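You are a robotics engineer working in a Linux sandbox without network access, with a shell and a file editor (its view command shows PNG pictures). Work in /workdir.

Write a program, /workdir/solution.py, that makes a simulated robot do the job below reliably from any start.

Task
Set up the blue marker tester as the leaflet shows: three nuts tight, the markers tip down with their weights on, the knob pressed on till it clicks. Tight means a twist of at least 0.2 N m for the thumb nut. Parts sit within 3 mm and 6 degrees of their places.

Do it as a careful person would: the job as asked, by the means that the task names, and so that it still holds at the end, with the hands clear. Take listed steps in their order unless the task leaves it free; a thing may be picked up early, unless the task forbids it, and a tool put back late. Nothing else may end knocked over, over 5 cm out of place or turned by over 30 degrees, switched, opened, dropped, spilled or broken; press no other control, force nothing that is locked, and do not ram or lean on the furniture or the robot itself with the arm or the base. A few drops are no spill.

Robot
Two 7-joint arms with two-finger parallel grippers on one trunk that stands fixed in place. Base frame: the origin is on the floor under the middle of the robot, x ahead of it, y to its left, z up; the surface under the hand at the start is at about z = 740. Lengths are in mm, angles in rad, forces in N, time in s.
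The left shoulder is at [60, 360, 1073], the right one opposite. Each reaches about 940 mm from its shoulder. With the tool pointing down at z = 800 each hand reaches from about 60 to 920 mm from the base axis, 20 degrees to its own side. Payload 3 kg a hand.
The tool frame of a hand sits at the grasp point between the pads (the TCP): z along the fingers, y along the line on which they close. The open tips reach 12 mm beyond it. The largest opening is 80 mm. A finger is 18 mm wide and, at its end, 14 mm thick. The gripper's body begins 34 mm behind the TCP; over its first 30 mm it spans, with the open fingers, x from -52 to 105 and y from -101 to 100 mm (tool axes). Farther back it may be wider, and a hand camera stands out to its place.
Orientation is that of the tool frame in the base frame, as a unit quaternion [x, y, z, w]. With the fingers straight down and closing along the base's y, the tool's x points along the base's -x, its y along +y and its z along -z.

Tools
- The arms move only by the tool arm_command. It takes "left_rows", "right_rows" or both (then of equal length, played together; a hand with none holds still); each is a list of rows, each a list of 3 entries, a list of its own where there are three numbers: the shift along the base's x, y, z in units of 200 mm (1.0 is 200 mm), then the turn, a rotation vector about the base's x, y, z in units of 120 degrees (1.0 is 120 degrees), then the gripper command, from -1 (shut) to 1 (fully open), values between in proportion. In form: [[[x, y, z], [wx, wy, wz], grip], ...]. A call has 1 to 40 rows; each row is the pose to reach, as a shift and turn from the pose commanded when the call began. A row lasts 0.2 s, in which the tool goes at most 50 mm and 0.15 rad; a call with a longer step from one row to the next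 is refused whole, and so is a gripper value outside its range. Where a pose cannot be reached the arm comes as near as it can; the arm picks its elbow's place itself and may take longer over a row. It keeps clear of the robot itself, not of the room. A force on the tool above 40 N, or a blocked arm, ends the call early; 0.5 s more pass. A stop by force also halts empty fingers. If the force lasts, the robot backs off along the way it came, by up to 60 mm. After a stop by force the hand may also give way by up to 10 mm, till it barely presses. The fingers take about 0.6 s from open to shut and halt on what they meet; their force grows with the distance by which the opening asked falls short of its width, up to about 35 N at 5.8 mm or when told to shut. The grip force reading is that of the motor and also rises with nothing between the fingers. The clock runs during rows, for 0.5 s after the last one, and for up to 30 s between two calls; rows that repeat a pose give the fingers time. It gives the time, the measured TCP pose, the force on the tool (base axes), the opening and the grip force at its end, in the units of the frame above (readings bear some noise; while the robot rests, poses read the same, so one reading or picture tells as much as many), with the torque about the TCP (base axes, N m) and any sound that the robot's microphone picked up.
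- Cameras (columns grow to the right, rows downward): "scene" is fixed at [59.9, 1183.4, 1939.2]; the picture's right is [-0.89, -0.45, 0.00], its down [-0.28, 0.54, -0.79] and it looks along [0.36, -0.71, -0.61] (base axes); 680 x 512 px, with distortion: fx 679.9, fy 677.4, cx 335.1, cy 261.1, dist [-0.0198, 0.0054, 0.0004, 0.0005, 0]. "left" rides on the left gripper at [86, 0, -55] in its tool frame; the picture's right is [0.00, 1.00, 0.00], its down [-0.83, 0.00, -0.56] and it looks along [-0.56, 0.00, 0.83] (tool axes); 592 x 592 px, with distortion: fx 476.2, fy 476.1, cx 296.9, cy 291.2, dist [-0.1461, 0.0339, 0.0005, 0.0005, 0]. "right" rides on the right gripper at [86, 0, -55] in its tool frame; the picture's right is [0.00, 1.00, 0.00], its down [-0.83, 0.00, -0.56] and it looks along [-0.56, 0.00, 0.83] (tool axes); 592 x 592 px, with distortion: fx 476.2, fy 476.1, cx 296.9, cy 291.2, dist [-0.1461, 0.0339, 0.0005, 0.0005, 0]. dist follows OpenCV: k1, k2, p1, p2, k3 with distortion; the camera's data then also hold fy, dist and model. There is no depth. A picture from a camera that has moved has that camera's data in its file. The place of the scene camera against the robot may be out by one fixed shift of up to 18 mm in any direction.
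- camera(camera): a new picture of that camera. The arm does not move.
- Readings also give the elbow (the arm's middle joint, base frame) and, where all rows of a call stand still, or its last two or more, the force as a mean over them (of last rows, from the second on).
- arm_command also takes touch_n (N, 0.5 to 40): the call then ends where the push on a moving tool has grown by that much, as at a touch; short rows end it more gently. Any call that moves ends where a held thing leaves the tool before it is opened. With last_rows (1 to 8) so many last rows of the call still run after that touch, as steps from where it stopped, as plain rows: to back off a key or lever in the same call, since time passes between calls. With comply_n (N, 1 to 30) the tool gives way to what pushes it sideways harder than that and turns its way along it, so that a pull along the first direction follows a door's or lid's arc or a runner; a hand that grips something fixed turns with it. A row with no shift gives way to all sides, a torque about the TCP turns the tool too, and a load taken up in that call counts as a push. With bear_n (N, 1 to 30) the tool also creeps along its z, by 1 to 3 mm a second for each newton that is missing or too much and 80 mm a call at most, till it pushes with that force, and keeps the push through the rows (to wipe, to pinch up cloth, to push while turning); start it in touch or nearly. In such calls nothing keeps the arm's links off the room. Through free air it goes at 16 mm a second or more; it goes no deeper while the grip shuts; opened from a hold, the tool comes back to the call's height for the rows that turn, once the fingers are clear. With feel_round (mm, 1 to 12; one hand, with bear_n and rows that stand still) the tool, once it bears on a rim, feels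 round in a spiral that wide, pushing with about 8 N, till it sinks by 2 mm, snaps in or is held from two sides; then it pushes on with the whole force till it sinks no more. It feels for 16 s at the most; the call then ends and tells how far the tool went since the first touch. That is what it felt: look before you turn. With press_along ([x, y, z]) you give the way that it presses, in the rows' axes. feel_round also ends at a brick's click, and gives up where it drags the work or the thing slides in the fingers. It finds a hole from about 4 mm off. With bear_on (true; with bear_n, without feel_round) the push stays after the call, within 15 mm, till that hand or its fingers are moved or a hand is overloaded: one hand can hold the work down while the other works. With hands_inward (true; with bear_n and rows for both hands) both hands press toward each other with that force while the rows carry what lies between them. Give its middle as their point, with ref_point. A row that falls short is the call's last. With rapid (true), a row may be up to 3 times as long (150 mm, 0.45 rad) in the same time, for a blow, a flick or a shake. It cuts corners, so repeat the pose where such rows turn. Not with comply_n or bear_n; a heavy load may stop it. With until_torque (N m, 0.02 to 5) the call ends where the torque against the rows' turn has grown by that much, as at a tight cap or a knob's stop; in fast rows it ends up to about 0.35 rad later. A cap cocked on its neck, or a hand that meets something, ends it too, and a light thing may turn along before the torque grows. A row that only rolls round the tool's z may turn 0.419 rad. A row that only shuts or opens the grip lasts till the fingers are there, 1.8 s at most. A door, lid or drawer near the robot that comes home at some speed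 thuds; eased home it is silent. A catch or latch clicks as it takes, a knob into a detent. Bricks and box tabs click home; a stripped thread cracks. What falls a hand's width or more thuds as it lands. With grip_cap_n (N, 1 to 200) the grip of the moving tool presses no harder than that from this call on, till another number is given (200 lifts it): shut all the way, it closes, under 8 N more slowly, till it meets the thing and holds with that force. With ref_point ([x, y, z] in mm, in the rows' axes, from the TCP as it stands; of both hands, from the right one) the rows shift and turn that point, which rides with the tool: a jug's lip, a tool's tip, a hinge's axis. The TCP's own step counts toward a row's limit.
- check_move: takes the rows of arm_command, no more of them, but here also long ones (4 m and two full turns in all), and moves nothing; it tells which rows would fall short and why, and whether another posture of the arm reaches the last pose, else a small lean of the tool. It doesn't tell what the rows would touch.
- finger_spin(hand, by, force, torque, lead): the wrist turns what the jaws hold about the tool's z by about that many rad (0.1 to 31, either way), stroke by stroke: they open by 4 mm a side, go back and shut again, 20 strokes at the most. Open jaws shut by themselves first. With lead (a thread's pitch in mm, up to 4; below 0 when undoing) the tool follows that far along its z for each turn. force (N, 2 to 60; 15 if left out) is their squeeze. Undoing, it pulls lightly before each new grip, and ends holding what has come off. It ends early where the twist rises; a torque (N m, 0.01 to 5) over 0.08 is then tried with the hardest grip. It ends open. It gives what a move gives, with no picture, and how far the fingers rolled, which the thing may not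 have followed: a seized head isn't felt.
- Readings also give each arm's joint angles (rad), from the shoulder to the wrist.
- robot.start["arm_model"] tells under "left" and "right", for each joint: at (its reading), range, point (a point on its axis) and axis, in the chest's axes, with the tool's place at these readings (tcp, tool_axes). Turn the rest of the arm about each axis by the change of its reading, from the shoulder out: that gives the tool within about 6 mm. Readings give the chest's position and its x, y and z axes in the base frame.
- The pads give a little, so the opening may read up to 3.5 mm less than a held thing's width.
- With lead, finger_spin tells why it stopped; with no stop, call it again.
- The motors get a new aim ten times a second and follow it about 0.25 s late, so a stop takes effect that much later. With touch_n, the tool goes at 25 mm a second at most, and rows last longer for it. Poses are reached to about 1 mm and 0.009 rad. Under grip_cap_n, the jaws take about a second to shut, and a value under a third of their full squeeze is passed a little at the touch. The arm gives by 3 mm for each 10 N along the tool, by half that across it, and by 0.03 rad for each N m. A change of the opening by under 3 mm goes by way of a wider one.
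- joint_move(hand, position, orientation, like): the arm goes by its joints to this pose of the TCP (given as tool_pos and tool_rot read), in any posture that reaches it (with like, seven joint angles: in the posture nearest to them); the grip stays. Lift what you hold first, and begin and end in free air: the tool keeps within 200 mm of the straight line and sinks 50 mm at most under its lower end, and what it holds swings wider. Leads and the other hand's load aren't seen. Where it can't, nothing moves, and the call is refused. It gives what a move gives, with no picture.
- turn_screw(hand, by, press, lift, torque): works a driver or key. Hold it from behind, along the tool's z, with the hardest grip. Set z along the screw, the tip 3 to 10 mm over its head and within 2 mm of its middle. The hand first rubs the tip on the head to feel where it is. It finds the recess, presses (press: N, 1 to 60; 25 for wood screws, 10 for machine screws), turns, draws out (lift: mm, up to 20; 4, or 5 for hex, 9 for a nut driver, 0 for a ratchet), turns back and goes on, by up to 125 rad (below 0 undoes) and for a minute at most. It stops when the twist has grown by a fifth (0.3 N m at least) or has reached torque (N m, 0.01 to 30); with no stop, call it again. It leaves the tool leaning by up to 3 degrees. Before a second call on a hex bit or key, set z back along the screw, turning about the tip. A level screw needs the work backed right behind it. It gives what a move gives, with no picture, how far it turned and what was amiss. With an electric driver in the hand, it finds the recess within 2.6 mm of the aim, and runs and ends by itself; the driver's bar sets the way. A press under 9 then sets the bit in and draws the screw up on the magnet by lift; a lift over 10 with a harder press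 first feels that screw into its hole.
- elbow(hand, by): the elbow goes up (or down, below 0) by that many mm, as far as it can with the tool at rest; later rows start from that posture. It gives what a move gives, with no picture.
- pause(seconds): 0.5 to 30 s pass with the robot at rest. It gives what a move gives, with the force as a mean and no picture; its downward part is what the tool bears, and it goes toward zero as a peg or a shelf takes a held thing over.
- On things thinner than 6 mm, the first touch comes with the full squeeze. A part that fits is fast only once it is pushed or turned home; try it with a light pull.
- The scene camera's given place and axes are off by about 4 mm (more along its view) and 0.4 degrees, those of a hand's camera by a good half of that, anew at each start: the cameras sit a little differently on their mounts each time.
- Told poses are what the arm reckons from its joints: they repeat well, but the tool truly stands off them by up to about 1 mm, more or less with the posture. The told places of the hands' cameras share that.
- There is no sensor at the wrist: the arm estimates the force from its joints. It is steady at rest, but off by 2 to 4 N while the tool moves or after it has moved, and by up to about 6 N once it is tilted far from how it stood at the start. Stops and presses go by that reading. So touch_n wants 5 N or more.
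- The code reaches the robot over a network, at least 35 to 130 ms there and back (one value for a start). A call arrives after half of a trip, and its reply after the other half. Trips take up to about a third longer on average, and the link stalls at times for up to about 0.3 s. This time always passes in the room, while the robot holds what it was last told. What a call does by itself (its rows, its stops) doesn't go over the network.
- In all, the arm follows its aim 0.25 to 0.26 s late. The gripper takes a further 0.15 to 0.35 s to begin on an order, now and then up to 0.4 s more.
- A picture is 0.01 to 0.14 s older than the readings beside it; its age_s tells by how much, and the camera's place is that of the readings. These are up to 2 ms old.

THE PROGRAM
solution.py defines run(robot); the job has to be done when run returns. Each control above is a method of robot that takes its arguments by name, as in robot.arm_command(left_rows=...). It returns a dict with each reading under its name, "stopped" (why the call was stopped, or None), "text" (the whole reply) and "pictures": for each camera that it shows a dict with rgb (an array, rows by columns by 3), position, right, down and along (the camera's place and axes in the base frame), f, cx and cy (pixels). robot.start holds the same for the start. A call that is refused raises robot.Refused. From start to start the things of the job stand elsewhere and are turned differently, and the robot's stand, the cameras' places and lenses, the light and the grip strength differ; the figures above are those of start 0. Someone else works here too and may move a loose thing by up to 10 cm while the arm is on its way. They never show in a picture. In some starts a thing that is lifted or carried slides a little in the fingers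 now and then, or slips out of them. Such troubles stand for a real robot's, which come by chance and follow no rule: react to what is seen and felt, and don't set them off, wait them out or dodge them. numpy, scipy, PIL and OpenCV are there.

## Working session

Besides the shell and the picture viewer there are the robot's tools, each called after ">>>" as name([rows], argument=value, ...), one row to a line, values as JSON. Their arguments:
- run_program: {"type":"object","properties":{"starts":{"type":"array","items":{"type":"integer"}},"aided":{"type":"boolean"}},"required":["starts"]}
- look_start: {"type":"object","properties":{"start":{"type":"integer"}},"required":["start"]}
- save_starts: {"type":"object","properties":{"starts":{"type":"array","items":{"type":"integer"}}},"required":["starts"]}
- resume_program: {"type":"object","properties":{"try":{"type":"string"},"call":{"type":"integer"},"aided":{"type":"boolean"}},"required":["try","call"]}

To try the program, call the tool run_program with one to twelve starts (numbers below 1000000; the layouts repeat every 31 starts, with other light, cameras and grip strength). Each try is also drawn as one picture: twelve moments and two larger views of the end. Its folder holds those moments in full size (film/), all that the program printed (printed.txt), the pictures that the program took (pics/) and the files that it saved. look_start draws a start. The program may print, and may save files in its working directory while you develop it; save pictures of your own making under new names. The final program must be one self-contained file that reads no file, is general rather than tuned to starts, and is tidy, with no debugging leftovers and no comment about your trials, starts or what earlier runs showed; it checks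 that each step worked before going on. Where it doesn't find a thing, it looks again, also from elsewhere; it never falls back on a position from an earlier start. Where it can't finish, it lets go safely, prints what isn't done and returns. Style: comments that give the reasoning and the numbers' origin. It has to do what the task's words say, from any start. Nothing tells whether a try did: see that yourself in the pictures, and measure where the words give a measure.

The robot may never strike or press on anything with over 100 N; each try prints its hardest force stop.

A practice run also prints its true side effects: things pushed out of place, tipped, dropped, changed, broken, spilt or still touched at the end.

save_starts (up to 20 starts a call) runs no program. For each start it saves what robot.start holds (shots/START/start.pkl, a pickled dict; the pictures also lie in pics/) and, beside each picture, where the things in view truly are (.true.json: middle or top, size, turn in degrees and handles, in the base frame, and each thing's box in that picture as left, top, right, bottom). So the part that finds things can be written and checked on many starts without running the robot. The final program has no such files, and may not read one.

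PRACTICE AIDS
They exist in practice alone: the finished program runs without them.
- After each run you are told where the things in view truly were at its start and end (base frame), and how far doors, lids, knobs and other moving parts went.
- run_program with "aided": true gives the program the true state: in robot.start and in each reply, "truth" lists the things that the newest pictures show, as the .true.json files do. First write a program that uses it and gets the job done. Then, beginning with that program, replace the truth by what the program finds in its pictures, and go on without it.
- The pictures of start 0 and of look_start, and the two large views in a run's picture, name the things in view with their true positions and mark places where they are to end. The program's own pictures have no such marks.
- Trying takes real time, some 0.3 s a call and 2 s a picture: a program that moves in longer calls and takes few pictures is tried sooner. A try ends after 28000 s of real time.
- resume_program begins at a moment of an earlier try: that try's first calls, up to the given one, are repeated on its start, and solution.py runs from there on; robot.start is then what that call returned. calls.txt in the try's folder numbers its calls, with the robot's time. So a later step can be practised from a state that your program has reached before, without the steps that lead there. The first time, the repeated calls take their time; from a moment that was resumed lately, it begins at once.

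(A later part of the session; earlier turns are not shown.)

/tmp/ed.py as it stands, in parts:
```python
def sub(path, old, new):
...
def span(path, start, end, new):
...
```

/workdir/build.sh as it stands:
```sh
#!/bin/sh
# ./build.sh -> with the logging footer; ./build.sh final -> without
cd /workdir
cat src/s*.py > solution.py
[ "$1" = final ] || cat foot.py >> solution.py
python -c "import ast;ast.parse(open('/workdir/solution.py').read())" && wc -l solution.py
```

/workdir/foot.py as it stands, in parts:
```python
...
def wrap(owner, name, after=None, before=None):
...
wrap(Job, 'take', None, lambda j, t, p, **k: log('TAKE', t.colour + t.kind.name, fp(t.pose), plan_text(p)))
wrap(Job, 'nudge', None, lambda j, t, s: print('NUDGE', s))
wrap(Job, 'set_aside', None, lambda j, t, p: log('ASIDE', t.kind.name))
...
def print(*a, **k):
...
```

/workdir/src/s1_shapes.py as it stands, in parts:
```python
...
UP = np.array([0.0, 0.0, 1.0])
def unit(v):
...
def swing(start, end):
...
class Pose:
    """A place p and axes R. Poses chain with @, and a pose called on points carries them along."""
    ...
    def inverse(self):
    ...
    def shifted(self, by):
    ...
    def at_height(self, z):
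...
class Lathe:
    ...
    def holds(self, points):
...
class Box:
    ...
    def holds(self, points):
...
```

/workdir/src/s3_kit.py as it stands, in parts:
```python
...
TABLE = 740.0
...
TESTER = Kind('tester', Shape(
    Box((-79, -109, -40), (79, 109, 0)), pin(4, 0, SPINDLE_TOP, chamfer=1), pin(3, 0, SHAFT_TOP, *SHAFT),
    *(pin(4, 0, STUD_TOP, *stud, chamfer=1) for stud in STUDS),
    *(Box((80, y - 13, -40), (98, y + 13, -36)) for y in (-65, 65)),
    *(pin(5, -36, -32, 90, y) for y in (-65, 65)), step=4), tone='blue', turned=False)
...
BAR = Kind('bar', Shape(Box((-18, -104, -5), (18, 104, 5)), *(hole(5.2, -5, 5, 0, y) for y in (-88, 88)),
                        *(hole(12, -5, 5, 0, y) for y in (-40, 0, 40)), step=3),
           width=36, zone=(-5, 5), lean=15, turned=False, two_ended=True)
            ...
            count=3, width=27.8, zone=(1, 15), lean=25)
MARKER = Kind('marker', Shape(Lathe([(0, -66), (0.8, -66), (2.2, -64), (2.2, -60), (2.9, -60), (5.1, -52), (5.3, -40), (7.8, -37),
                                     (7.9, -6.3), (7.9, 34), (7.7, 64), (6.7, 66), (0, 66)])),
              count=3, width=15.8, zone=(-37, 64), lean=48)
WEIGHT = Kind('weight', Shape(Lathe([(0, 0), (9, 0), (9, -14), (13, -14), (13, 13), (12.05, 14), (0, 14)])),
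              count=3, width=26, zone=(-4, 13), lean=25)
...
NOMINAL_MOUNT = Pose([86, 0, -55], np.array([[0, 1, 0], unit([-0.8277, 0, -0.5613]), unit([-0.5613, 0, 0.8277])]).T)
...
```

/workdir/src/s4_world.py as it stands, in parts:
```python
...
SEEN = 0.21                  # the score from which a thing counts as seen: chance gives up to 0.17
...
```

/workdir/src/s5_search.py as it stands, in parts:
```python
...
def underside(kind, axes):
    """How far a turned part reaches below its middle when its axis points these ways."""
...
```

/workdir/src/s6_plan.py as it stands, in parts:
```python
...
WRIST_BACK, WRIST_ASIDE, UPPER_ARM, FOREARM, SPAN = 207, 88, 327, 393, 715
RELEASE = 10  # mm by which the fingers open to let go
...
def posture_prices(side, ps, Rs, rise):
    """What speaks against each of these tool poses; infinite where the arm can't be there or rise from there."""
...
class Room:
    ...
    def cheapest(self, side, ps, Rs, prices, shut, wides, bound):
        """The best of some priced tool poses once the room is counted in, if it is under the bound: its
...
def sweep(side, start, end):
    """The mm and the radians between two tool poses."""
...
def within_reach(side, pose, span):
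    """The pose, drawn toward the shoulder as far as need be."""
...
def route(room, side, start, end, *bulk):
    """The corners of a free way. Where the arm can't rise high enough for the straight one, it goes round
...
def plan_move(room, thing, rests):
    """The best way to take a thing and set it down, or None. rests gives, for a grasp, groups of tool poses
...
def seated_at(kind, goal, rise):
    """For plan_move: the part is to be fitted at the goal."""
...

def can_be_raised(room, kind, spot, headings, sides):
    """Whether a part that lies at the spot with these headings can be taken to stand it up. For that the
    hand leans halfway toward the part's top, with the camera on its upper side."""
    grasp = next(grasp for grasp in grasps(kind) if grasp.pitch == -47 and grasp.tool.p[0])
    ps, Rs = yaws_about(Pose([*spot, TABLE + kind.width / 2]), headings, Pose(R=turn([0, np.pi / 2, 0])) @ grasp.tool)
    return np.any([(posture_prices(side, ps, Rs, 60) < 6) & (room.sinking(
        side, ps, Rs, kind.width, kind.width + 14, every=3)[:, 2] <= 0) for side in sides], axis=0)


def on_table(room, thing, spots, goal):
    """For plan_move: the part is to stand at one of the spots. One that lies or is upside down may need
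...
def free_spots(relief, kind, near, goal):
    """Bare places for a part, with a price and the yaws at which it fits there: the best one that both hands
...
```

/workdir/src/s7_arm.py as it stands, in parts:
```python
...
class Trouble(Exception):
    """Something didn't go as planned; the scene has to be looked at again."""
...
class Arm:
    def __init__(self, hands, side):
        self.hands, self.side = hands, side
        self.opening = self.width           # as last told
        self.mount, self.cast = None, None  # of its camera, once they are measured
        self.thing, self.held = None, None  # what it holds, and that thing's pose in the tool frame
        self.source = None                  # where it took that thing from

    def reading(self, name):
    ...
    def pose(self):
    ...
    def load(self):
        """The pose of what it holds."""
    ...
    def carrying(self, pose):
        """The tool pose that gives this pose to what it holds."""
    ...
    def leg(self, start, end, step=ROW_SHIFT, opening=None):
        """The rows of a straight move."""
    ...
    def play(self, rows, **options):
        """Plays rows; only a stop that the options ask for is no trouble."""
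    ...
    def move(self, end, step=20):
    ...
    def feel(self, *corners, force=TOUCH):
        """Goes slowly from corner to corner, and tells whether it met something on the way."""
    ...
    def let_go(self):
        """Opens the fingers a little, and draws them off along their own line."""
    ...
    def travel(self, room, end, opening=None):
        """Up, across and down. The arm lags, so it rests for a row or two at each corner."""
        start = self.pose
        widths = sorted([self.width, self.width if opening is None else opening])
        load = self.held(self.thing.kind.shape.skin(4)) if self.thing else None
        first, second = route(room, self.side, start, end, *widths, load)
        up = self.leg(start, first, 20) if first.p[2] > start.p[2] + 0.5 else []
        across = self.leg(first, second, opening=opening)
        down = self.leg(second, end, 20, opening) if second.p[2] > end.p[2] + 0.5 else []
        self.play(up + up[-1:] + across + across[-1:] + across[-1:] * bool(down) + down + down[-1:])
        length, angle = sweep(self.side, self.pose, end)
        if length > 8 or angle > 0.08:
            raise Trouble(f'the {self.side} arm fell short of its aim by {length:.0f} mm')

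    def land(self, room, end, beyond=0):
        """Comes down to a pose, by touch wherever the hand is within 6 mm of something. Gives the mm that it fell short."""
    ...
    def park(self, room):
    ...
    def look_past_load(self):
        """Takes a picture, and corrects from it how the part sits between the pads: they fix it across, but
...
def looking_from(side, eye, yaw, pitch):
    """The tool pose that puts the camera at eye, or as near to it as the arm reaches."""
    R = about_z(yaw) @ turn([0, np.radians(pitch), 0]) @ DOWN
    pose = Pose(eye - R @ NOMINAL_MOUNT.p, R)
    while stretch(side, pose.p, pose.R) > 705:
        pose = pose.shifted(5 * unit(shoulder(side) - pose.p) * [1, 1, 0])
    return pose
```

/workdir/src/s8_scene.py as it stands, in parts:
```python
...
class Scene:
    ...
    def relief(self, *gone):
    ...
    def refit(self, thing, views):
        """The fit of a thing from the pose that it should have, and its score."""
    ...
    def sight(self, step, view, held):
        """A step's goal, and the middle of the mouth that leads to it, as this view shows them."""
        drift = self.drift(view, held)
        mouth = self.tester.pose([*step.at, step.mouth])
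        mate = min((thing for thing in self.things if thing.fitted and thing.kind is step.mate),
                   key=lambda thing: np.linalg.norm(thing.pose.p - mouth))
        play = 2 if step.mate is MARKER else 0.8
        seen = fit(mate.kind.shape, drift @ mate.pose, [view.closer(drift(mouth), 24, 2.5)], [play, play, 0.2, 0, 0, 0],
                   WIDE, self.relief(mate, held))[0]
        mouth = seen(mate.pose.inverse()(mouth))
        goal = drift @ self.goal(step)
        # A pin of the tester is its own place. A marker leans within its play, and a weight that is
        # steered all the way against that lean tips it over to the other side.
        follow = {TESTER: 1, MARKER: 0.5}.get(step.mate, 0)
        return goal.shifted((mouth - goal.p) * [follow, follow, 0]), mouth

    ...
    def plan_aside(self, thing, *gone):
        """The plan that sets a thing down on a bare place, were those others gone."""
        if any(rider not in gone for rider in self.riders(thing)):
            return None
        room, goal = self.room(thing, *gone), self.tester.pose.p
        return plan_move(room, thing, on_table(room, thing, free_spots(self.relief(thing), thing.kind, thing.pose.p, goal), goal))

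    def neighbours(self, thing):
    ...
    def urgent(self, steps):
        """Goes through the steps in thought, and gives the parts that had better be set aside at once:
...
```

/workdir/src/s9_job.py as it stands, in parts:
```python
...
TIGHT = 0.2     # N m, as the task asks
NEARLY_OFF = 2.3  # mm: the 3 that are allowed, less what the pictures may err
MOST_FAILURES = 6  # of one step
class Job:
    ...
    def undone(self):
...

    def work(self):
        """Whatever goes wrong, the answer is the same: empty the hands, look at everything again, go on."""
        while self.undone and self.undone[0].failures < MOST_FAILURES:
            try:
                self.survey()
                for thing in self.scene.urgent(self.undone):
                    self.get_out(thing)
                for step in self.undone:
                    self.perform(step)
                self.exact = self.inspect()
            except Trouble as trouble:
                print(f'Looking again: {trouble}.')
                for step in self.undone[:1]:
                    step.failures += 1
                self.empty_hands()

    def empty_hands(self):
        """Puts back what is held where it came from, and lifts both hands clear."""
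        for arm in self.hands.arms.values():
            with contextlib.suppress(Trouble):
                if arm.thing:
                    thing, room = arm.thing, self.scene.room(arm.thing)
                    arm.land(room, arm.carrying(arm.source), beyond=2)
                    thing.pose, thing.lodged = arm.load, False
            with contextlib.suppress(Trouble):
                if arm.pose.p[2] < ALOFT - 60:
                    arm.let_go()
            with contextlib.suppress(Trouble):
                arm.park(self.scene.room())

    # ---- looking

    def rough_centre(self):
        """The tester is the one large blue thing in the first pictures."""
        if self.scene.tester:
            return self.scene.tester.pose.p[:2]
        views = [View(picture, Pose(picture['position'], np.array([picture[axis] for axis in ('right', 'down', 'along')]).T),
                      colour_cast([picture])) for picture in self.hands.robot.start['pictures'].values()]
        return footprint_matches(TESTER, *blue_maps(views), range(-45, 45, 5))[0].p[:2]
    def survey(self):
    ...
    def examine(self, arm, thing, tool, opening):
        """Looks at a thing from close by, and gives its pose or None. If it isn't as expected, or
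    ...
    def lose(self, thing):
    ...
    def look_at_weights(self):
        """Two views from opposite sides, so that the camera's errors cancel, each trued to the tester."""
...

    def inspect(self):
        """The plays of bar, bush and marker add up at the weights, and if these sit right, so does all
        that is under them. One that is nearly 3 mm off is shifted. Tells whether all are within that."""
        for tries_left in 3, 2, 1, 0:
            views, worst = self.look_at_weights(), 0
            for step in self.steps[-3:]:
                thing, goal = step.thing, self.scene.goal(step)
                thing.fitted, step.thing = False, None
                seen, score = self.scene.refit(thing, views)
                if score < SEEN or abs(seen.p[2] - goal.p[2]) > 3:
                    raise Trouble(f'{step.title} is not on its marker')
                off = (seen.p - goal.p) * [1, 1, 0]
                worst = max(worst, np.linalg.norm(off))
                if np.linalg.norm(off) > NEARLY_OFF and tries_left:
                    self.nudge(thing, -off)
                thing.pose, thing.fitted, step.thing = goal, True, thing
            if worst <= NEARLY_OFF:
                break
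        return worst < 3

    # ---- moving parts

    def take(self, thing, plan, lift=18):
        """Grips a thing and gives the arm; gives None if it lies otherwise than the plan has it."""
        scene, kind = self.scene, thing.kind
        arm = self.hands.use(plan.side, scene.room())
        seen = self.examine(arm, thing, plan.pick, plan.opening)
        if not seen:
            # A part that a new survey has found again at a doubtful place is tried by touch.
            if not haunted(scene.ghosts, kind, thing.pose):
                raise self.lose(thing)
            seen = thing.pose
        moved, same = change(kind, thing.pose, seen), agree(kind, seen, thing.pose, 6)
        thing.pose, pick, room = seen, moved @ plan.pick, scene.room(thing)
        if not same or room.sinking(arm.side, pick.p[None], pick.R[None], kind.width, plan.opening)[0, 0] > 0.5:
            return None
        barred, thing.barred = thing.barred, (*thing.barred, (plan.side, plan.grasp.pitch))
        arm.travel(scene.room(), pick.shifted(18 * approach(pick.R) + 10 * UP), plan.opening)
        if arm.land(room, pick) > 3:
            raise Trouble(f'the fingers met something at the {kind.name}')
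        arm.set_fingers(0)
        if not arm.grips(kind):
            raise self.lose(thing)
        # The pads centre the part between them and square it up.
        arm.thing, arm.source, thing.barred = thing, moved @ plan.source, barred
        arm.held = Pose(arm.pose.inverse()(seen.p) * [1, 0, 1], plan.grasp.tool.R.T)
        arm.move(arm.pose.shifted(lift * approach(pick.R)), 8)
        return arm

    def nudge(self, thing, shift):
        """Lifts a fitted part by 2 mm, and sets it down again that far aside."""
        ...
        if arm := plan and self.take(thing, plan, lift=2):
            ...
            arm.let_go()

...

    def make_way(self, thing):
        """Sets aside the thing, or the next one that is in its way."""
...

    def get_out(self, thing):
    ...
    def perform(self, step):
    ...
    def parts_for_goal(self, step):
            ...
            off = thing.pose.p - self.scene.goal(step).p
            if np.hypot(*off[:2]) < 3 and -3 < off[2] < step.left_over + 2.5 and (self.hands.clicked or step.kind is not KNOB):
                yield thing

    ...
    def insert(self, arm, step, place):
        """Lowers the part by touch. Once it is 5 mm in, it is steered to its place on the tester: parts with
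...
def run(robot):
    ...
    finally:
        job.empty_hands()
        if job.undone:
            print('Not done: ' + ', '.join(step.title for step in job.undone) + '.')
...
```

```bash
cd /workdir && cat src/s5_search.py; cat /tmp/ed.py /tmp/h.py; cat dev.py
```

```text
# ---------------------------------------------------------------- finding small parts

CHANCE = 0.33  # how well an edge of a wrong guess matches a cluttered picture


def sphere_of_axes(step=15):
    axes = []
    for tilt in np.radians(np.arange(0, 181, step)):
        for a in np.linspace(0, 2 * np.pi, max(1, round(360 / step * np.sin(tilt))), endpoint=False):
            axes.append([np.sin(tilt) * np.cos(a), np.sin(tilt) * np.sin(a), np.cos(tilt)])
    return np.array(axes)


AXES = sphere_of_axes()
# A long part stands or lies about level, and its heading has to be tried more finely.
LONG_AXES = np.array([UP, *(axis for axis in sphere_of_axes(4.5) if abs(axis[2]) < 0.1)])


def underside(kind, axes):
    """How far a turned part reaches below its middle when its axis points these ways."""
    r, h = kind.shape.bodies[0].outline.T
    up = np.asarray(axes)[..., 2:]
    return np.max(r * np.sqrt(np.maximum(1 - up ** 2, 0)) - h * up, axis=-1)


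def explained(view, things, relief):
    """The pixels at which the edges of things that are already known lie."""
    mask = np.zeros(view.usable.shape, np.uint8)
    for thing in things:
        points, ways = thing.kind.shape.edges(thing.pose, view.eye)
        shown = view.shows(points) & ~relief.hides(points, view.eye)
        ends = view.project(points[shown, None] + ways[shown, None] * thing.kind.shape.step * [[-0.6], [0.6]])
        cv2.polylines(mask, list(ends.round().astype(np.int32)), False, 1)
    return grown(mask > 0, 2.3)


def busy_spots(views, things, relief, zone, wanted):
    """Places in the zone round which the views agree on edges that no known thing accounts for."""
    floor = cv2.morphologyEx(relief.heights, cv2.MORPH_OPEN, disc_kernel(8))
    points = raised(CELLS[zone], floor[zone] + 12)
    total, count = np.zeros((2,) + zone.shape, np.float32)
    for view in views:
        strays = cv2.GaussianBlur(view.crests[0] ** 3 * ~explained(view, things, relief), (0, 0), 1.2)
        uv = view.project(points)
        shown = view.pixel(view.usable, uv)
        shown[shown] = ~relief.hides(points[shown], view.eye)
        total[zone] += shown * np.minimum(view.pixel(strays, uv), 0.3)
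        count[zone] += shown
    kernel = disc_kernel(8).astype(np.float32)
    busy = cv2.GaussianBlur(cv2.filter2D(total, -1, kernel) / (cv2.filter2D(count, -1, kernel) + kernel.sum() / 2), (0, 0), 1.5)
    rows, cols = np.nonzero((busy == grown(busy, 6)) & (busy > 0.015) & zone)
    peaks = CELLS[rows, cols][np.argsort(-busy[rows, cols])]
    # A long part gives several peaks, none of them at its middle.
    middles = [pose.p[:2] for kind in (PILLAR, MARKER) if kind in wanted for pose in
               footprint_matches(kind, busy * zone, 0 * busy, range(0, 180, 10), lying=True, count=18)]
    spots = []
    for xy in [*middles, *peaks]:
        spot = np.r_[xy, floor[cell_of(xy)] + 12]
        if np.mean(relief.at(spot + 12 * AXES) > spot[2]) < 0.4 and all(np.linalg.norm(spot - other) > 10 for other in spots):
            spots.append(spot)
    return spots[:len(wanted) + 14 + len(middles) // 3]


def best_views(views, centre, relief, count=5):
    """The nearest of the views that show a place well."""
    probes = centre + 9 * np.r_[np.eye(3), -np.eye(3)[:2]]
    worth = [np.mean(view.shows(probes) & ~relief.hides(probes, view.eye)) ** 2 / np.linalg.norm(view.eye - centre)
             for view in views]
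    return [views[i] for i in np.argsort(worth)[::-1][:count] if worth[i] > 0.25 * max(worth)]


class Site:
    """What the views show round one place, made ready for trying parts on it."""

    def __init__(self, views, centre, things, relief, reach):
        self.centre, self.relief = np.array(centre, float), relief
        self.views = [view.closer(self.centre, reach) for view in best_views(views, self.centre, relief)]
        near = [thing for thing in things if np.linalg.norm(thing.pose.p - centre) < thing.kind.size + reach + 50]
        self.taken = [explained(view, near, relief) for view in self.views]
        self.ridges = [self.ridge_stack(view, taken) for view, taken in zip(self.views, self.taken)]
        self.solid, self.props = cv2.erode(relief.heights, disc_kernel(1)), grown(relief.heights, 2)
        self.bearing = cv2.morphologyEx(self.props, cv2.MORPH_CLOSE, np.ones((13, 13), np.uint8))
        heights = relief.at(self.centre + 13 * AXES)
        self.floors = np.unique(np.round(np.percentile(heights[heights < heights.min() + 22], [5, 95])))

    @staticmethod
    def ridge_stack(view, taken):
        """Per edge direction and pixel: what an edge there adds to a guess."""
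        clear, angle = view.crests
        stack = []
        for way in range(WAYS):
            fitting = clear * np.clip((np.cos(2 * (angle - way * np.pi / WAYS)) - 0.4) / 0.45, 0, 1)
            near = np.maximum(grown(fitting, 1), 0.7 * grown(fitting, 2.3)) - CHANCE
            stack.append(np.where(taken, np.minimum(near, 0.1), near) * view.usable)
        return np.array(stack, np.float32)

    def tone_share(self, tone, pose=None, kind=None):
        """The share of a part's pixels (or of those round the centre) that have the tone."""
        points = self.centre + 6 * AXES if pose is None else pose(0.8 * kind.shape.skin(4))
        hits = [view.pixel(view.tone(tone), view.project(points))[view.shows(points) & ~self.relief.hides(points, view.eye)]
                for view in self.views]
        return np.concatenate(hits + [[False]]).mean()

    def guesses(self, kind, reach, count=6):
        """The best poses on a grid of places and axes, each resting on a floor that there is here."""
        axes = LONG_AXES if kind.size > 30 else AXES
        steps = np.arange(-reach, reach + 0.1, 1.5)
        shifts = np.array(list(itertools.product(steps, steps, self.floors - self.floors[0])))
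        centres = raised(np.tile(self.centre[:2], (len(axes), 1)), self.floors[0] + underside(kind, axes))
        edges, counted = kind.shape.aspects
        scores = np.zeros((len(axes), len(shifts)), np.float32)
        for view, ridges in zip(self.views, self.ridges):
            sight = unit(view.eye - centres)
            cosine = np.clip((sight * axes).sum(1), -1, 1)
            across = unit(sight - cosine[:, None] * axes)
            frames = np.stack([across, np.cross(axes, across), axes], 1)
            aspect = np.round(np.degrees(np.arccos(cosine)) / 10).astype(int)
            points, ways = edges[aspect, :, :3] @ frames + centres[:, None], edges[aspect, :, 3:] @ frames
            uv = view.project(points)
            way = way_index(view.normals(points, ways, uv))
            shown = counted[aspect] & ~self.relief.hides(points, view.eye)
            size = ridges.shape[1]
            at = way * size ** 2 + uv.round().astype(int) @ [1, size]
            moves = (view.project(self.centre + shifts) - view.project(self.centre)).round().astype(int) @ [1, size]
            for i in range(len(axes)):
                scores[i] += ridges.take(at[i, shown[i], None] + moves, mode='clip').sum(0)
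        poses, best = [], scores.max(1)
        while len(poses) < count and best.max() > -np.inf:
            i = np.argmax(best)
            poses.append(Pose(centres[i] + shifts[np.argmax(scores[i])], swing(UP, axes[i])))
            best[axes @ axes[i] > np.cos(np.radians(25))] = -np.inf
        return poses

    def merit(self, kind, pose):
        """By how many mm of edge per view a pose matches better than chance."""
        total = 0.0
        for view, taken in zip(self.views, self.taken):
            points, uv, normals = view.outline(kind.shape, pose, self.relief)
            if len(points):
                gap, clear = view.nearest_edges(uv, normals, 2)
                match = clear * np.exp(-(gap / 1.5) ** 2) - CHANCE
                total += np.where(view.pixel(taken, uv), np.minimum(match, 0.1), match).sum()
        return total * kind.shape.step / max(len(self.views), 1)

    def variants(self, kind, guess):
        """The fit of a guess, and the same standing or lying flat on the nearest floor if it comes near that."""
        pose = fit(kind.shape, guess, self.views, [2, 2, 0.7, 8, 8, 8], (3, 2, 2, 1.5), self.relief)[0]
        yield pose
        flat = 90 * round(pose.tilt / 90)
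        if abs(pose.tilt - flat) < 24:
            axis = unit(pose.axis * ([1, 1, 0] if flat == 90 else UP))
            middles = self.floors + underside(kind, axis)
            pose = Pose(pose.p, swing(UP, axis)).at_height(middles[np.argmin(np.abs(middles - pose.p[2]))])
            yield fit(kind.shape, pose, self.views, [2, 2, 0, 0, 0, 8], (4, 3, 2, 1.5), self.relief)[0]

    def worth(self, kind, pose):
        """The merit of a pose, less what speaks against it: being inside things, or resting on nothing."""
        points = pose(kind.shape.skin(4))
        sunk = np.mean(self.solid[cell_of(points)] > points[:, 2] + 3)
        if abs(pose.tilt - 90 * round(pose.tilt / 90)) > 0.1:
            propped = np.any(self.props[cell_of(points)] > np.maximum(points[:, 2], self.floors[0] + 5) - 3)
            doubt = 8 if propped else 25
        else:
            doubt = 0 if self.bearing[cell_of(pose.p)] > points[:, 2].min() - 3 else 50
        return self.merit(kind, pose) - 400 * sunk - doubt

    def identify(self, kind, reach, expected=None):
        """The best pose of a part of this kind here, and its worth, to which the right colour adds up to 40.
        A pose that points as the expected one does is favoured."""
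        guesses = self.guesses(kind, reach) + [expected] * (expected is not None)
        found = [(self.worth(kind, pose), pose) for guess in guesses for pose in self.variants(kind, guess)]
        worth, pose = max(found, key=lambda entry: entry[0] + 25 * (
            expected is not None and degrees_between(entry[1].axis, expected.axis) < 15))
        return worth + 80 * (min(self.tone_share(kind.tone, pose, kind), 0.7) - 0.2), pose


SURE, LIKELY = 55, 20  # worths at which a part is taken at once, and for want of a better one


def haunted(ghosts, kind, pose):
    return any(ghost.kind is kind and np.linalg.norm(ghost.pose.p - pose.p) < 12 for ghost in ghosts)


def find_parts(views, known, ground, wanted, ghosts):
    """Looks for a part of each kind in the list. Those that are sure go first, since what they explain
    brings their neighbours out. ghosts: places where a closer look has found nothing; they come last."""
    zone = ~grown(ground > TABLE, 5)
    wanted, found, tried = list(wanted), [], {}
    while wanted:
        things = known + found
        relief = Relief(ground, things)
        offers = []
        for spot in busy_spots(views, things, relief, zone, wanted):
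            key = tuple(spot), sum(np.linalg.norm(thing.pose.p - spot) < 55 for thing in found)
            if key not in tried:
                site = Site(views, spot, things, relief, 22 + max(kind.size for kind in wanted))
                tried[key] = [(*site.identify(kind, 12), kind) for kind in dict.fromkeys(wanted)
                              if site.views and site.tone_share(kind.tone) > 0.1]
            offers += [(min(worth, LIKELY + 1) if haunted(ghosts, kind, pose) else worth, pose, kind)
                       for worth, pose, kind in tried[key]]
        fresh = []
        for worth, pose, kind in sorted(offers, key=lambda offer: -offer[0]):
            gaps = [np.linalg.norm(thing.pose.p - pose.p) for thing in found + fresh]
            if kind in wanted and min(gaps, default=99) > 17 and worth > (SURE if fresh else LIKELY):
                fresh.append(Thing(kind, pose))
                wanted.remove(kind)
        if not fresh:
            break
        found += fresh
    return found


def colour_shares(views, pose, relief):
    """How much of the band at a marker's upper end has each colour."""
    points = pose(np.outer(np.arange(38, 63, 3), UP))
    shares = {tone: np.concatenate([view.pixel(view.tone(tone), view.project(points))[
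        view.shows(points) & ~relief.hides(points, view.eye)] for view in best_views(views, points[4], relief)] + [[False]]).mean()
        for tone in ('red', 'blue')}
    return {**shares, 'black': 1 - max(shares.values())}
def sub(path, old, new):
    path='/workdir/src/'+path+'.py' if '.' not in path else path
    s=open(path).read(); assert s.count(old)==1,(path,old[:60],s.count(old)); open(path,'w').write(s.replace(old,new))
def span(path, start, end, new):
    path='/workdir/src/'+path+'.py' if '.' not in path else path
    s=open(path).read(); assert s.count(start)==1,(start,s.count(start)); a=s.index(start); b=s.index(end,a) if end else len(s)
    open(path,'w').write(s[:a]+new+s[b:])
import sys; sys.path.insert(0,'/workdir')
from dev import *
W=pickle.load(open('/workdir/worlds.pkl','rb'))
def world(n):
    sc=Scene(); sc.things=[Thing(globals()[k.upper()],Pose(p,R),c) for k,p,R,c in W[n][0]]; sc.ground=W[n][1]; sc.tester=sc.things[0]; sc.tester.fitted=True
    if n==18:
        t=[t for t in sc.things if t.kind is WEIGHT and t.pose.tilt>80][0]; t.pose=Pose([539,-134,754])
    if n==0: sc.things.append(Thing(MARKER,Pose([819,166,820]),'red'))
    return sc
def one(n):
    sc=world(n); s=[f'{n}:']; t0=time.time(); steps=leaflet()
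    def way(t):
        f=sc.next_aside(t)
        if not f: s.append(f'[X {t.kind.name} {t.pose.p.round()} T{t.pose.tilt:.0f}]'); return False
        o,p=f; pose=p.target
        axis=unit(pose.axis*[1,1,0]) if pose.tilt>45 else UP
        o.pose=Pose(pose.p,swing(pose.axis,axis)@pose.R).at_height(TABLE+(underside(o.kind,axis) if o.kind.turned else -o.kind.bottom)); o.moves+=1
        s.append(f'R{o.kind.name}:{p.side[0]}{p.grasp.pitch}/{p.price:.0f}'); return True
    for t in sc.urgent(steps):
        m=t.moves
        for _ in range(10):
            if t.moves==m and not way(t): break
    s.append(f'|{time.time()-t0:.0f}s|')
    for st in steps:
        for _ in range(14):
            t,p=sc.choose(st)
            if p or not way(t): break
        if p and p.price>9: s.append(f'{st.kind.name}:{p.side[0]}{p.grasp.pitch}/{p.price:.0f}')
        if not p: s.append(f'FAIL {st.title}')
        t.pose=sc.goal(st)
        if st.kind is NUT:
            side,start,deg=plan_strokes(sc.room(t),t.pose); s.append(f'({side and side[0]}{deg:.0f}/{start and 180-start.tilt:.0f})')
        t.fitted=True
    print(*s,f'{time.time()-t0:.0f}s',flush=True)
if __name__=='__main__':
    for k in MOVABLE: grasps(k)
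    from multiprocessing import Pool
    cv2.setNumThreads(1)
    Pool(2).map(one,list(map(int,sys.argv[1:])) or range(31),1)
import glob,pickle,time,sys
from dv import *
for _f in sorted(glob.glob('/workdir/src/s*.py')): exec(compile(open(_f).read(),_f,'exec'))
np.set_printoptions(precision=2,suppress=True,linewidth=200)
def told(p): 
    U,_,V=np.linalg.svd(np.array([p['right'],p['down'],p['along']]).T); return Pose(p['position'],U@V)
def toolpose(d): return Pose(d['state'][d['hand']+'_tool_pos'],Rot.from_quat(d['state'][d['hand']+'_tool_rot']).as_matrix())
def overlay(view,items,centre=None,half=100,zoom=3,gamma=0.75,size=None,label=None,cover=None):
    im=view.rgb
    if centre is None: c=np.array([296,296]); half=296
    else: c=np.clip(view.project(centre),-200,800).round().astype(int)
    if size: zoom=size/(2*half)
    M=np.array([[zoom,0,(half-c[0]+.5)*zoom-.5],[0,zoom,(half-c[1]+.5)*zoom-.5]],float); n=int(round(2*half*zoom))
    o=cv2.warpAffine(im,M,(n,n),flags=cv2.INTER_CUBIC); o=(255*(o/max(np.percentile(o,99.5),60)).clip(0,1)**gamma).astype(np.uint8).copy()
    for k,(shape,pose) in enumerate(items):
        _,uv,_=view.outline(shape,pose,cover)
        for q in uv@M[:,:2].T+M[:,2]: cv2.circle(o,(int(q[0]*16),int(q[1]*16)),14,[(255,0,255),(255,255,0),(0,255,255)][k%3],-1,cv2.LINE_AA,4)
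    if label: cv2.putText(o,label,(3,14),0,0.45,(255,255,255))
    return o
def tpose(t):
    return Pose(t['centre'],about_z(t['yaw']))
MOUNTS={k:Pose(*v) for k,v in pickle.load(open('/workdir/mounts0.pkl','rb')).items()}
def views_of(n,D,mounts=None):
    casts={h:colour_cast([d['pic'] for d in D[:12] if d['hand']==h]) for h in ('left','right') if any(d['hand']==h for d in D[:12])}
    out=[]
    for d in D:
        tool=toolpose(d); h=d['hand']
        out.append(View(d['pic'],tool@(mounts[h] if mounts else MOUNTS[n,h]),casts[h],[tool(p) for p in finger_hulls(d['state'][h+'_grip_width'])]))
    return out
def load_run(name):
    S=pickle.load(open(f'/workdir/runs/{name}/shots.pkl','rb'))
    for d in S['shots']:
        d['pic']['rgb']=cv2.imdecode(d['pic']['rgb'],1); d['tool']=Pose(*d['tool'])
    S['ground']=cv2.imdecode(S['ground'],-1).astype(np.float32)+TABLE
    return S
def shot_view(S,i,*blind):
    d=S['shots'][i]; p,R,cast=S['cams'][d['hand']]
    return View(d['pic'],d['tool']@Pose(p,R),cast,[*map(d['tool'],finger_hulls(d['width'])),*blind])
def shot_things(d): return [Thing(globals()[k.upper()],Pose(p,R),c,l,f) for k,p,R,c,l,f in d['things']]
def by_call(S,c): return min(range(len(S['shots'])),key=lambda i:abs(S['shots'][i]['call']-c))
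```

```bash
cd /workdir && cp -r src bak/src_2350 && cat > /tmp/e1.py <<'EOF'
import sys; sys.path.insert(0,'/tmp')
from ed import *
span('s7_arm', "        first, second = route(", "        length, angle = sweep(self.side, self.pose, end)", '''        corners, rows = [start, *route(room, self.side, start, end, *widths, load), end], []
        for i, (here, there) in enumerate(zip(corners, corners[1:])):
            if i % 2:
                rows += self.leg(here, there, opening=opening)
            elif np.linalg.norm(there.p - here.p) > 0.5:
                rows += rows[-1:] + self.leg(here, there, 20, opening if i else None)
            else:
                continue
            rows += rows[-1:]
        self.play(rows)
''')
span('s7_arm', "    pose = Pose(eye - R @ NOMINAL_MOUNT.p, R)\n", None, '''    return within_reach(side, Pose(eye - R @ NOMINAL_MOUNT.p, R), SPAN - 10)
''')
sub('s7_arm', "        self.source = None                  # where it took that thing from\n", "        self.grasp, self.source = None, None  # how it took that thing, and from where\n")
sub('s6_plan', '''def can_be_raised(''', '''def at_rest(kind, pose):
    """How a part that is let go in this pose comes to rest on the table."""
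    axis = unit(pose.axis * ([1, 1, 0] if 45 < pose.tilt < 135 else UP))
    height = TABLE + (underside(kind, axis) if kind.turned else -kind.bottom)
    return Pose(pose.p, swing(pose.axis, axis) @ pose.R).at_height(height)


def can_be_raised(''')
sub('s8_scene', '''        room, goal = self.room(thing, *gone), self.tester.pose.p
        return plan_move(room, thing, on_table(room, thing, free_spots(self.relief(thing), thing.kind, thing.pose.p, goal), goal))
''', '''        room = self.room(thing, *gone)
        return plan_move(room, thing, self.rests(room, thing))

    def rests(self, room, thing):
        goal = self.tester.pose.p
        return on_table(room, thing, free_spots(self.relief(thing), thing.kind, thing.pose.p, goal), goal)

    def parking_place(self, arm):
        """Where a hand can best set down what it holds. An upright marker can only go back to its rack."""
        kind, room, bound, best = arm.thing.kind, self.room(arm.thing), 99, arm.source
        for extra, ps, Rs, rise in self.rests(room, arm.thing)(arm.grasp) if kind is not MARKER or best.tilt > 20 else ():
            bound, place, _ = room.cheapest(arm.side, ps, Rs, extra + posture_prices(arm.side, ps, Rs, rise),
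                                            kind.width, [kind.width + RELEASE], bound)
            best = place @ arm.grasp.tool.inverse() if place else best
        return best
''')
sub('s8_scene', '''        # A pin of the tester is its own place. A marker leans within its play, and a weight that is
        # steered all the way against that lean tips it over to the other side.
        follow = {TESTER: 1, MARKER: 0.5}.get(step.mate, 0)
''', '''        # A bush is set at its place on the tester, whatever the play of the bar, and its marker plumb
        # under it. A marker leans a little, and its weight takes out half of that.
        follow = {BAR: 0, MARKER: 0.5}.get(step.mate, 1)
''')
span('s9_job', "    def work(self):", "    # ---- looking", '''    def work(self):
        """Whatever goes wrong, the answer is the same: empty the hands, look at everything again, go on."""
        while self.undone and self.undone[0].failures < MOST_FAILURES:
            try:
                self.empty_hands()
                self.survey()
                for thing in self.scene.urgent(self.undone):
                    self.get_out(thing)
                for step in self.undone:
                    self.perform(step)
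                self.exact = self.inspect()
            except Trouble as trouble:
                print(f'Looking again: {trouble}.')
                for step in self.undone[:1]:
                    step.failures += 1

    def empty_hands(self):
        """Sets down what is held, and lifts both hands clear."""
        for arm in self.hands.arms.values():
            if arm.thing:
                arm.look_past_load()
                self.set_down(arm, self.scene.parking_place(arm))
            elif not arm.opening:
                arm.let_go()
            arm.park(self.scene.room())

    def finish(self):
        """Leaves the hands empty and clear. What can't be taken to a bare place is lowered where it is."""
        for attempt in range(4):
            with contextlib.suppress(Trouble):
                for arm in self.hands.arms.values():
                    if arm.thing and attempt > 1:
                        arm.feel(arm.pose, arm.pose.at_height(TABLE))
                        arm.let_go()
                return self.empty_hands()

''')
span('s9_job', "    def inspect(self):", "    # ---- moving parts", '''    def inspect(self):
        """The plays of bar, bush and marker add up at the weights, and if these sit right, so does all
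        that is under them. One that is nearly 3 mm off is shifted. Tells whether all are within that."""
        for tries_left in 4, 3, 2, 1, 0:
            views, offs = self.look_at_weights(), {}
            for step in self.steps[-3:]:
                weight, goal = step.thing, self.scene.goal(step)
                seen, score = self.scene.refit(weight, views)
                if score < SEEN or abs(seen.p[2] - goal.p[2]) > 3:
                    weight.fitted, step.thing = False, None
                    raise Trouble(f'{step.title} is not on its marker')
                offs[step] = (seen.p - goal.p) * [1, 1, 0]
                weight.pose = goal.shifted(offs[step])
            astray = [step for step, off in offs.items() if np.linalg.norm(off) > NEARLY_OFF]
            if not astray or not tries_left:
                return max(map(np.linalg.norm, offs.values())) < 3
            for step in astray:
                self.tip_over(step, offs[step])

    def tip_over(self, step, off):
        """A loaded marker leans away from its tip and may slide its bush to the end of their play. The weight
        then stands 3 mm off, and more by 0.7 times what the tip is off. Leaning to the other side, it stands
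        off by as much less, and the bush stays put if it is left right over the tip."""
        weight, step.thing = step.thing, None
        weight.fitted = False
        tip = np.clip((np.linalg.norm(off) - 3) / 0.7, 0.2, 0.9)
        plan = plan_move(self.scene.room(weight), weight, seated_at(WEIGHT, weight.pose, 20))
        if arm := plan and self.take(weight, plan, lift=0):
            weight.pose = self.scene.goal(step).shifted(-(1.5 + tip) * unit(off))
            arm.thing = None
            arm.move(arm.pose.shifted((weight.pose.p - arm.load.p) * [1, 1, 0]), 2)
            arm.let_go()
        weight.fitted, step.thing = True, weight

''')
span('s9_job', "    def nudge(self, thing, shift):", "    def make_way(", '''    def set_down(self, arm, target):
        thing = arm.thing
        if arm.land(self.scene.room(thing), arm.carrying(target), beyond=3) > 12:
            raise Trouble(f'the place meant for the {thing.kind.name} is taken')
        thing.pose = target if target is arm.source else at_rest(thing.kind, arm.load)
        thing.lodged, thing.barred = False, ()
        arm.let_go()

    def set_aside(self, thing, plan):
        if arm := self.take(thing, plan):
            self.set_down(arm, plan.target)
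            thing.moves += 1
            seen = self.examine(arm, thing, arm.pose.shifted(-20 * UP), arm.opening)
            if not seen:
                raise self.lose(thing)
            thing.pose = seen

''')
sub('s9_job', "arm.thing, arm.source, thing.barred = thing, moved @ plan.source, barred", "arm.thing, arm.grasp, arm.source, thing.barred = thing, plan.grasp, moved @ plan.source, barred")
sub('s9_job', "        job.empty_hands()\n        if job.undone", "        job.finish()\n        if job.undone")
sub('s9_job', "NEARLY_OFF = 2.3  #", "NEARLY_OFF = 2.7  #")
sub('s9_job', "np.hypot(*off[:2]) < 3 and", "np.hypot(*off[:2]) < 5 and")
sub('foot.py', "wrap(Job, 'nudge', None, lambda j, t, s: print('NUDGE', s))", "wrap(Job, 'tip_over', None, lambda j, t, s: print('TIP', t.title[4:5], s))")
sub('/tmp/h.py', '''        axis=unit(pose.axis*[1,1,0]) if pose.tilt>45 else UP
        o.pose=Pose(pose.p,swing(pose.axis,axis)@pose.R).at_height(TABLE+(underside(o.kind,axis) if o.kind.turned else -o.kind.bottom)); o.moves+=1
''', '''        o.pose=at_rest(o.kind,pose); o.moves+=1
''')
sub('s3_kit' if False else 's1_shapes' if 'MARKER = Kind' in open('/workdir/src/s1_shapes.py').read() else 's3_kit', "(7.8, -37),\n                                     (7.9, -6.3), (7.9, 34), (7.7, 64)", "(7.7, -37),\n                                     (7.75, -6.3), (7.75, 34), (7.7, 64)")
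EOF
python /tmp/e1.py && ./build.sh && export OMP_NUM_THREADS=1 && time python /tmp/h.py
```

```text
2167 solution.py
0: |7s| Rring:r31/8 (r90/0) (r112/6) (r225/0) Rbush:l0/1 Rweight:l-10/3 12s
1: |8s| nut:r-10/14 (r90/0) Rweight:r0/0 (l225/0) (r218/0) Rbush:l-133/33 Rbush:l-42/11 18s
2: |3s| (r90/0) Rbush:r0/0 (r225/0) (r225/0) 8s
4: [X ring [939. 262. 745.] T180] Rbar:r0/2 |7s| [X ring [939. 262. 745.] T180] FAIL the thrust ring (l90/0) (l225/0) (r225/0) 11s
5: Rbush:r3/2 |16s| (r90/0) (r225/0) Rmarker:l-55/15 Rnut:l25/12 (r225/0) marker:l-47/14 26s
6: Rring:l-25/9 Rbar:l0/2 [X nut [578. 157. 753.] T90] |84s| (r90/0) (r112/6) [X nut [578. 157. 753.] T90] FAIL the right nut (r225/0) Rweight:r0/0 Rbush:r-42/15 Rweight:r37/9 146s
3: Rnut:r-31/6 Rbar:l0/10 [X bush [ 513. -124.  754.] T90] [X bush [635. 219. 754.] T90] |141s| (l90/0) (l225/0) (r225/0) [X bush [ 513. -124.  754.] T90] FAIL the middle bush [X bush [635. 219. 754.] T90] FAIL the right bush 216s
7: Rbar:l0/5 [X bush [795.  38. 755.] T0] |28s| (l90/0) (l225/0) (r225/0) [X bush [795.  38. 755.] T0] FAIL the right bush 45s
9: Rring:r0/2 Rbar:l0/3 |15s| (l90/0) (l225/0) (r225/0) Rbush:r-42/15 22s
8: Rnut:r0/0 Rbar:r10/9 Rmarker:l-55/14 Rbush:r3/5 |43s| (l90/0) (l225/0) Rnut:l-3/2 (r225/0) marker:l-42/14 47s
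11: Rbar:r0/3 |7s| Rring:l-15/14 (r90/0) (r225/0) (r225/0) Rweight:l0/2 13s
12: [X weight [845.  75. 754.] T0] |24s| (l90/0) (l225/0) Rnut:l6/1 (r225/0) Rbush:l90/20 Rbush:r-42/11 [X weight [845.  75. 754.] T0] FAIL the right weight 42s
10: [X weight [ 502. -317.  753.] T90] |45s| (r90/0) (r225/0) (r225/0) Rbush:l0/0 Rweight:l-6/1 [X weight [ 502. -317.  753.] T90] FAIL the right weight 81s
13: Rbush:r0/0 Rnut:r0/0 Rbar:l0/3 Rmarker:r-55/15 Rbush:r42/16 |62s| (r90/0) (l225/0) (r225/0) Rmarker:l-55/14 Rbush:l-31/10 marker:r-42/13 marker:r-42/13 74s
15: [X ring [803.  70. 748.] T13] |8s| [X ring [803.  70. 748.] T13] FAIL the thrust ring (l90/0) Rbush:r0/1 (l225/0) (r225/0) 15s
14: Rbar:r0/14 [X weight [ 601. -163.  753.] T90] |60s| (r90/0) (r225/0) Rnut:l0/0 (r225/0) Rmarker:l-55/14 Rmarker:l-55/13 Rbush:l31/18 Rmarker:l-90/11 Rmarker:l-90/21 Rmarker:l-90/31 Rmarker:l-90/41 Rmarker:l-90/51 Rmarker:l-90/61 Rmarker:l-90/71 Rmarker:l-90/81 Rmarker:l-90/91 [X marker [488. -72. 748.] T90] FAIL the black marker marker:r-47/16 [X weight [ 601. -163.  753.] T90] FAIL the right weight 136s
17: Rweight:l-10/10 |18s| (r90/0) Rbush:r0/0 (l225/0) (r225/0) 23s
18: Rbush:l0/0 Rnut:r-20/6 Rbar:r0/2 |10s| (r90/0) pillar:r-31/10 (l98/6) Rnut:l0/0 (r225/0) Rweight:l-37/12 15s
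19: Rnut:r-42/14 Rbar:r3/16 [X weight [847. -22. 754.] T0] |34s| (r90/0) (r225/0) Rnut:l20/6 (r225/0) Rweight:l-3/1 [X weight [847. -22. 754.] T0] FAIL the right weight 51s
Still running in the background as job /tmp/bash_jobs.1000/de1af5b962b2 (pid 6227).
```

```bash
cat /tmp/bash_jobs.1000/de1af5b962b2/stdout | tail -n +21; cat /tmp/bash_jobs.1000/de1af5b962b2/stderr; cat /tmp/bash_jobs.1000/de1af5b962b2/rc
```

```text
16: [X bar [ 555. -179.  745.] T0] Rweight:r3/3 [X weight [ 591. -181.  753.] T90] |114s| Rpillar:l-10/2 Rmarker:r-47/15 Rring:l-15/14 (r90/0) [X bar [ 555. -179.  745.] T0] FAIL the bar (r225/0) Rnut:l0/0 (r225/0) Rbush:l0/0 marker:r-42/14 [X weight [ 591. -181.  753.] T90] FAIL the right weight 171s
20: Rweight:r0/0 Rring:r-37/14 Rbar:r0/5 |28s| (r90/0) (r225/0) Rnut:l0/0 (r225/0) Rbush:l0/2 Rweight:l-42/12 39s
21: Rring:r0/2 Rbar:l0/5 [X weight [ 800. -213.  753.] T90] |14s| (r90/0) (r225/0) Rnut:l-3/1 (r225/0) Rbush:l-15/12 [X weight [ 800. -213.  753.] T90] FAIL the right weight 23s
23: Rweight:r-10/7 |13s| Rring:l-3/4 (r90/0) (r225/0) (r225/0) Rbush:l0/2 Rweight:l0/0 18s
22: Rring:l0/2 Rbar:l0/3 Rbush:r37/6 [X bush [859.  58. 755.] T180] |25s| (r90/0) pillar:r-31/10 (l98/6) Rnut:l0/0 (r225/0) [X bush [859.  58. 755.] T180] FAIL the right bush Rweight:r-90/22 Rweight:r-42/11 38s
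25: Rbush:r0/0 Rbush:r-31/7 Rbar:r0/2 [X nut [897.  80. 748.] T0] [X weight [ 863. -303.  753.] T90] |23s| Rring:l-6/3 (r90/0) (r225/0) [X nut [897.  80. 748.] T0] FAIL the right nut (r225/0) Rweight:l6/0 [X weight [ 863. -303.  753.] T90] FAIL the right weight 34s
26: Rnut:l47/10 Rbar:l-3/3 Rbush:l0/10 |33s| (l52/3) bar:r-3/13 (l225/0) (r225/0) 37s
27: Rbar:l-10/9 |8s| (r90/0) (r225/0) Rnut:l0/1 (r225/0) Rweight:l-31/6 12s
24: Rbar:r6/7 [X weight [510. 160. 753.] T90] |82s| (l90/0) (l225/0) (r225/0) [X weight [510. 160. 753.] T90] FAIL the right weight 128s
28: |20s| (l90/0) Rbush:l-42/15 Rnut:l0/0 (l225/0) Rnut:l0/0 (r225/0) Rbush:l-37/19 32s
29: [X nut [888. 103. 747.] T0] |10s| (r90/0) (r225/0) [X nut [888. 103. 747.] T0] FAIL the right nut (r225/0) Rbush:l0/1 18s
30: [X knob [ 771. -324.  749.] T0] [X weight [539. -69. 753.] T90] |48s| [X knob [ 771. -324.  749.] T0] FAIL the knob Rring:r-20/14 (r90/0) (r225/0) (r225/0) [X weight [539. -69. 753.] T90] FAIL the right weight 75s

real	14m5.932s
user	26m57.167s
sys	0m0.269s
0
```

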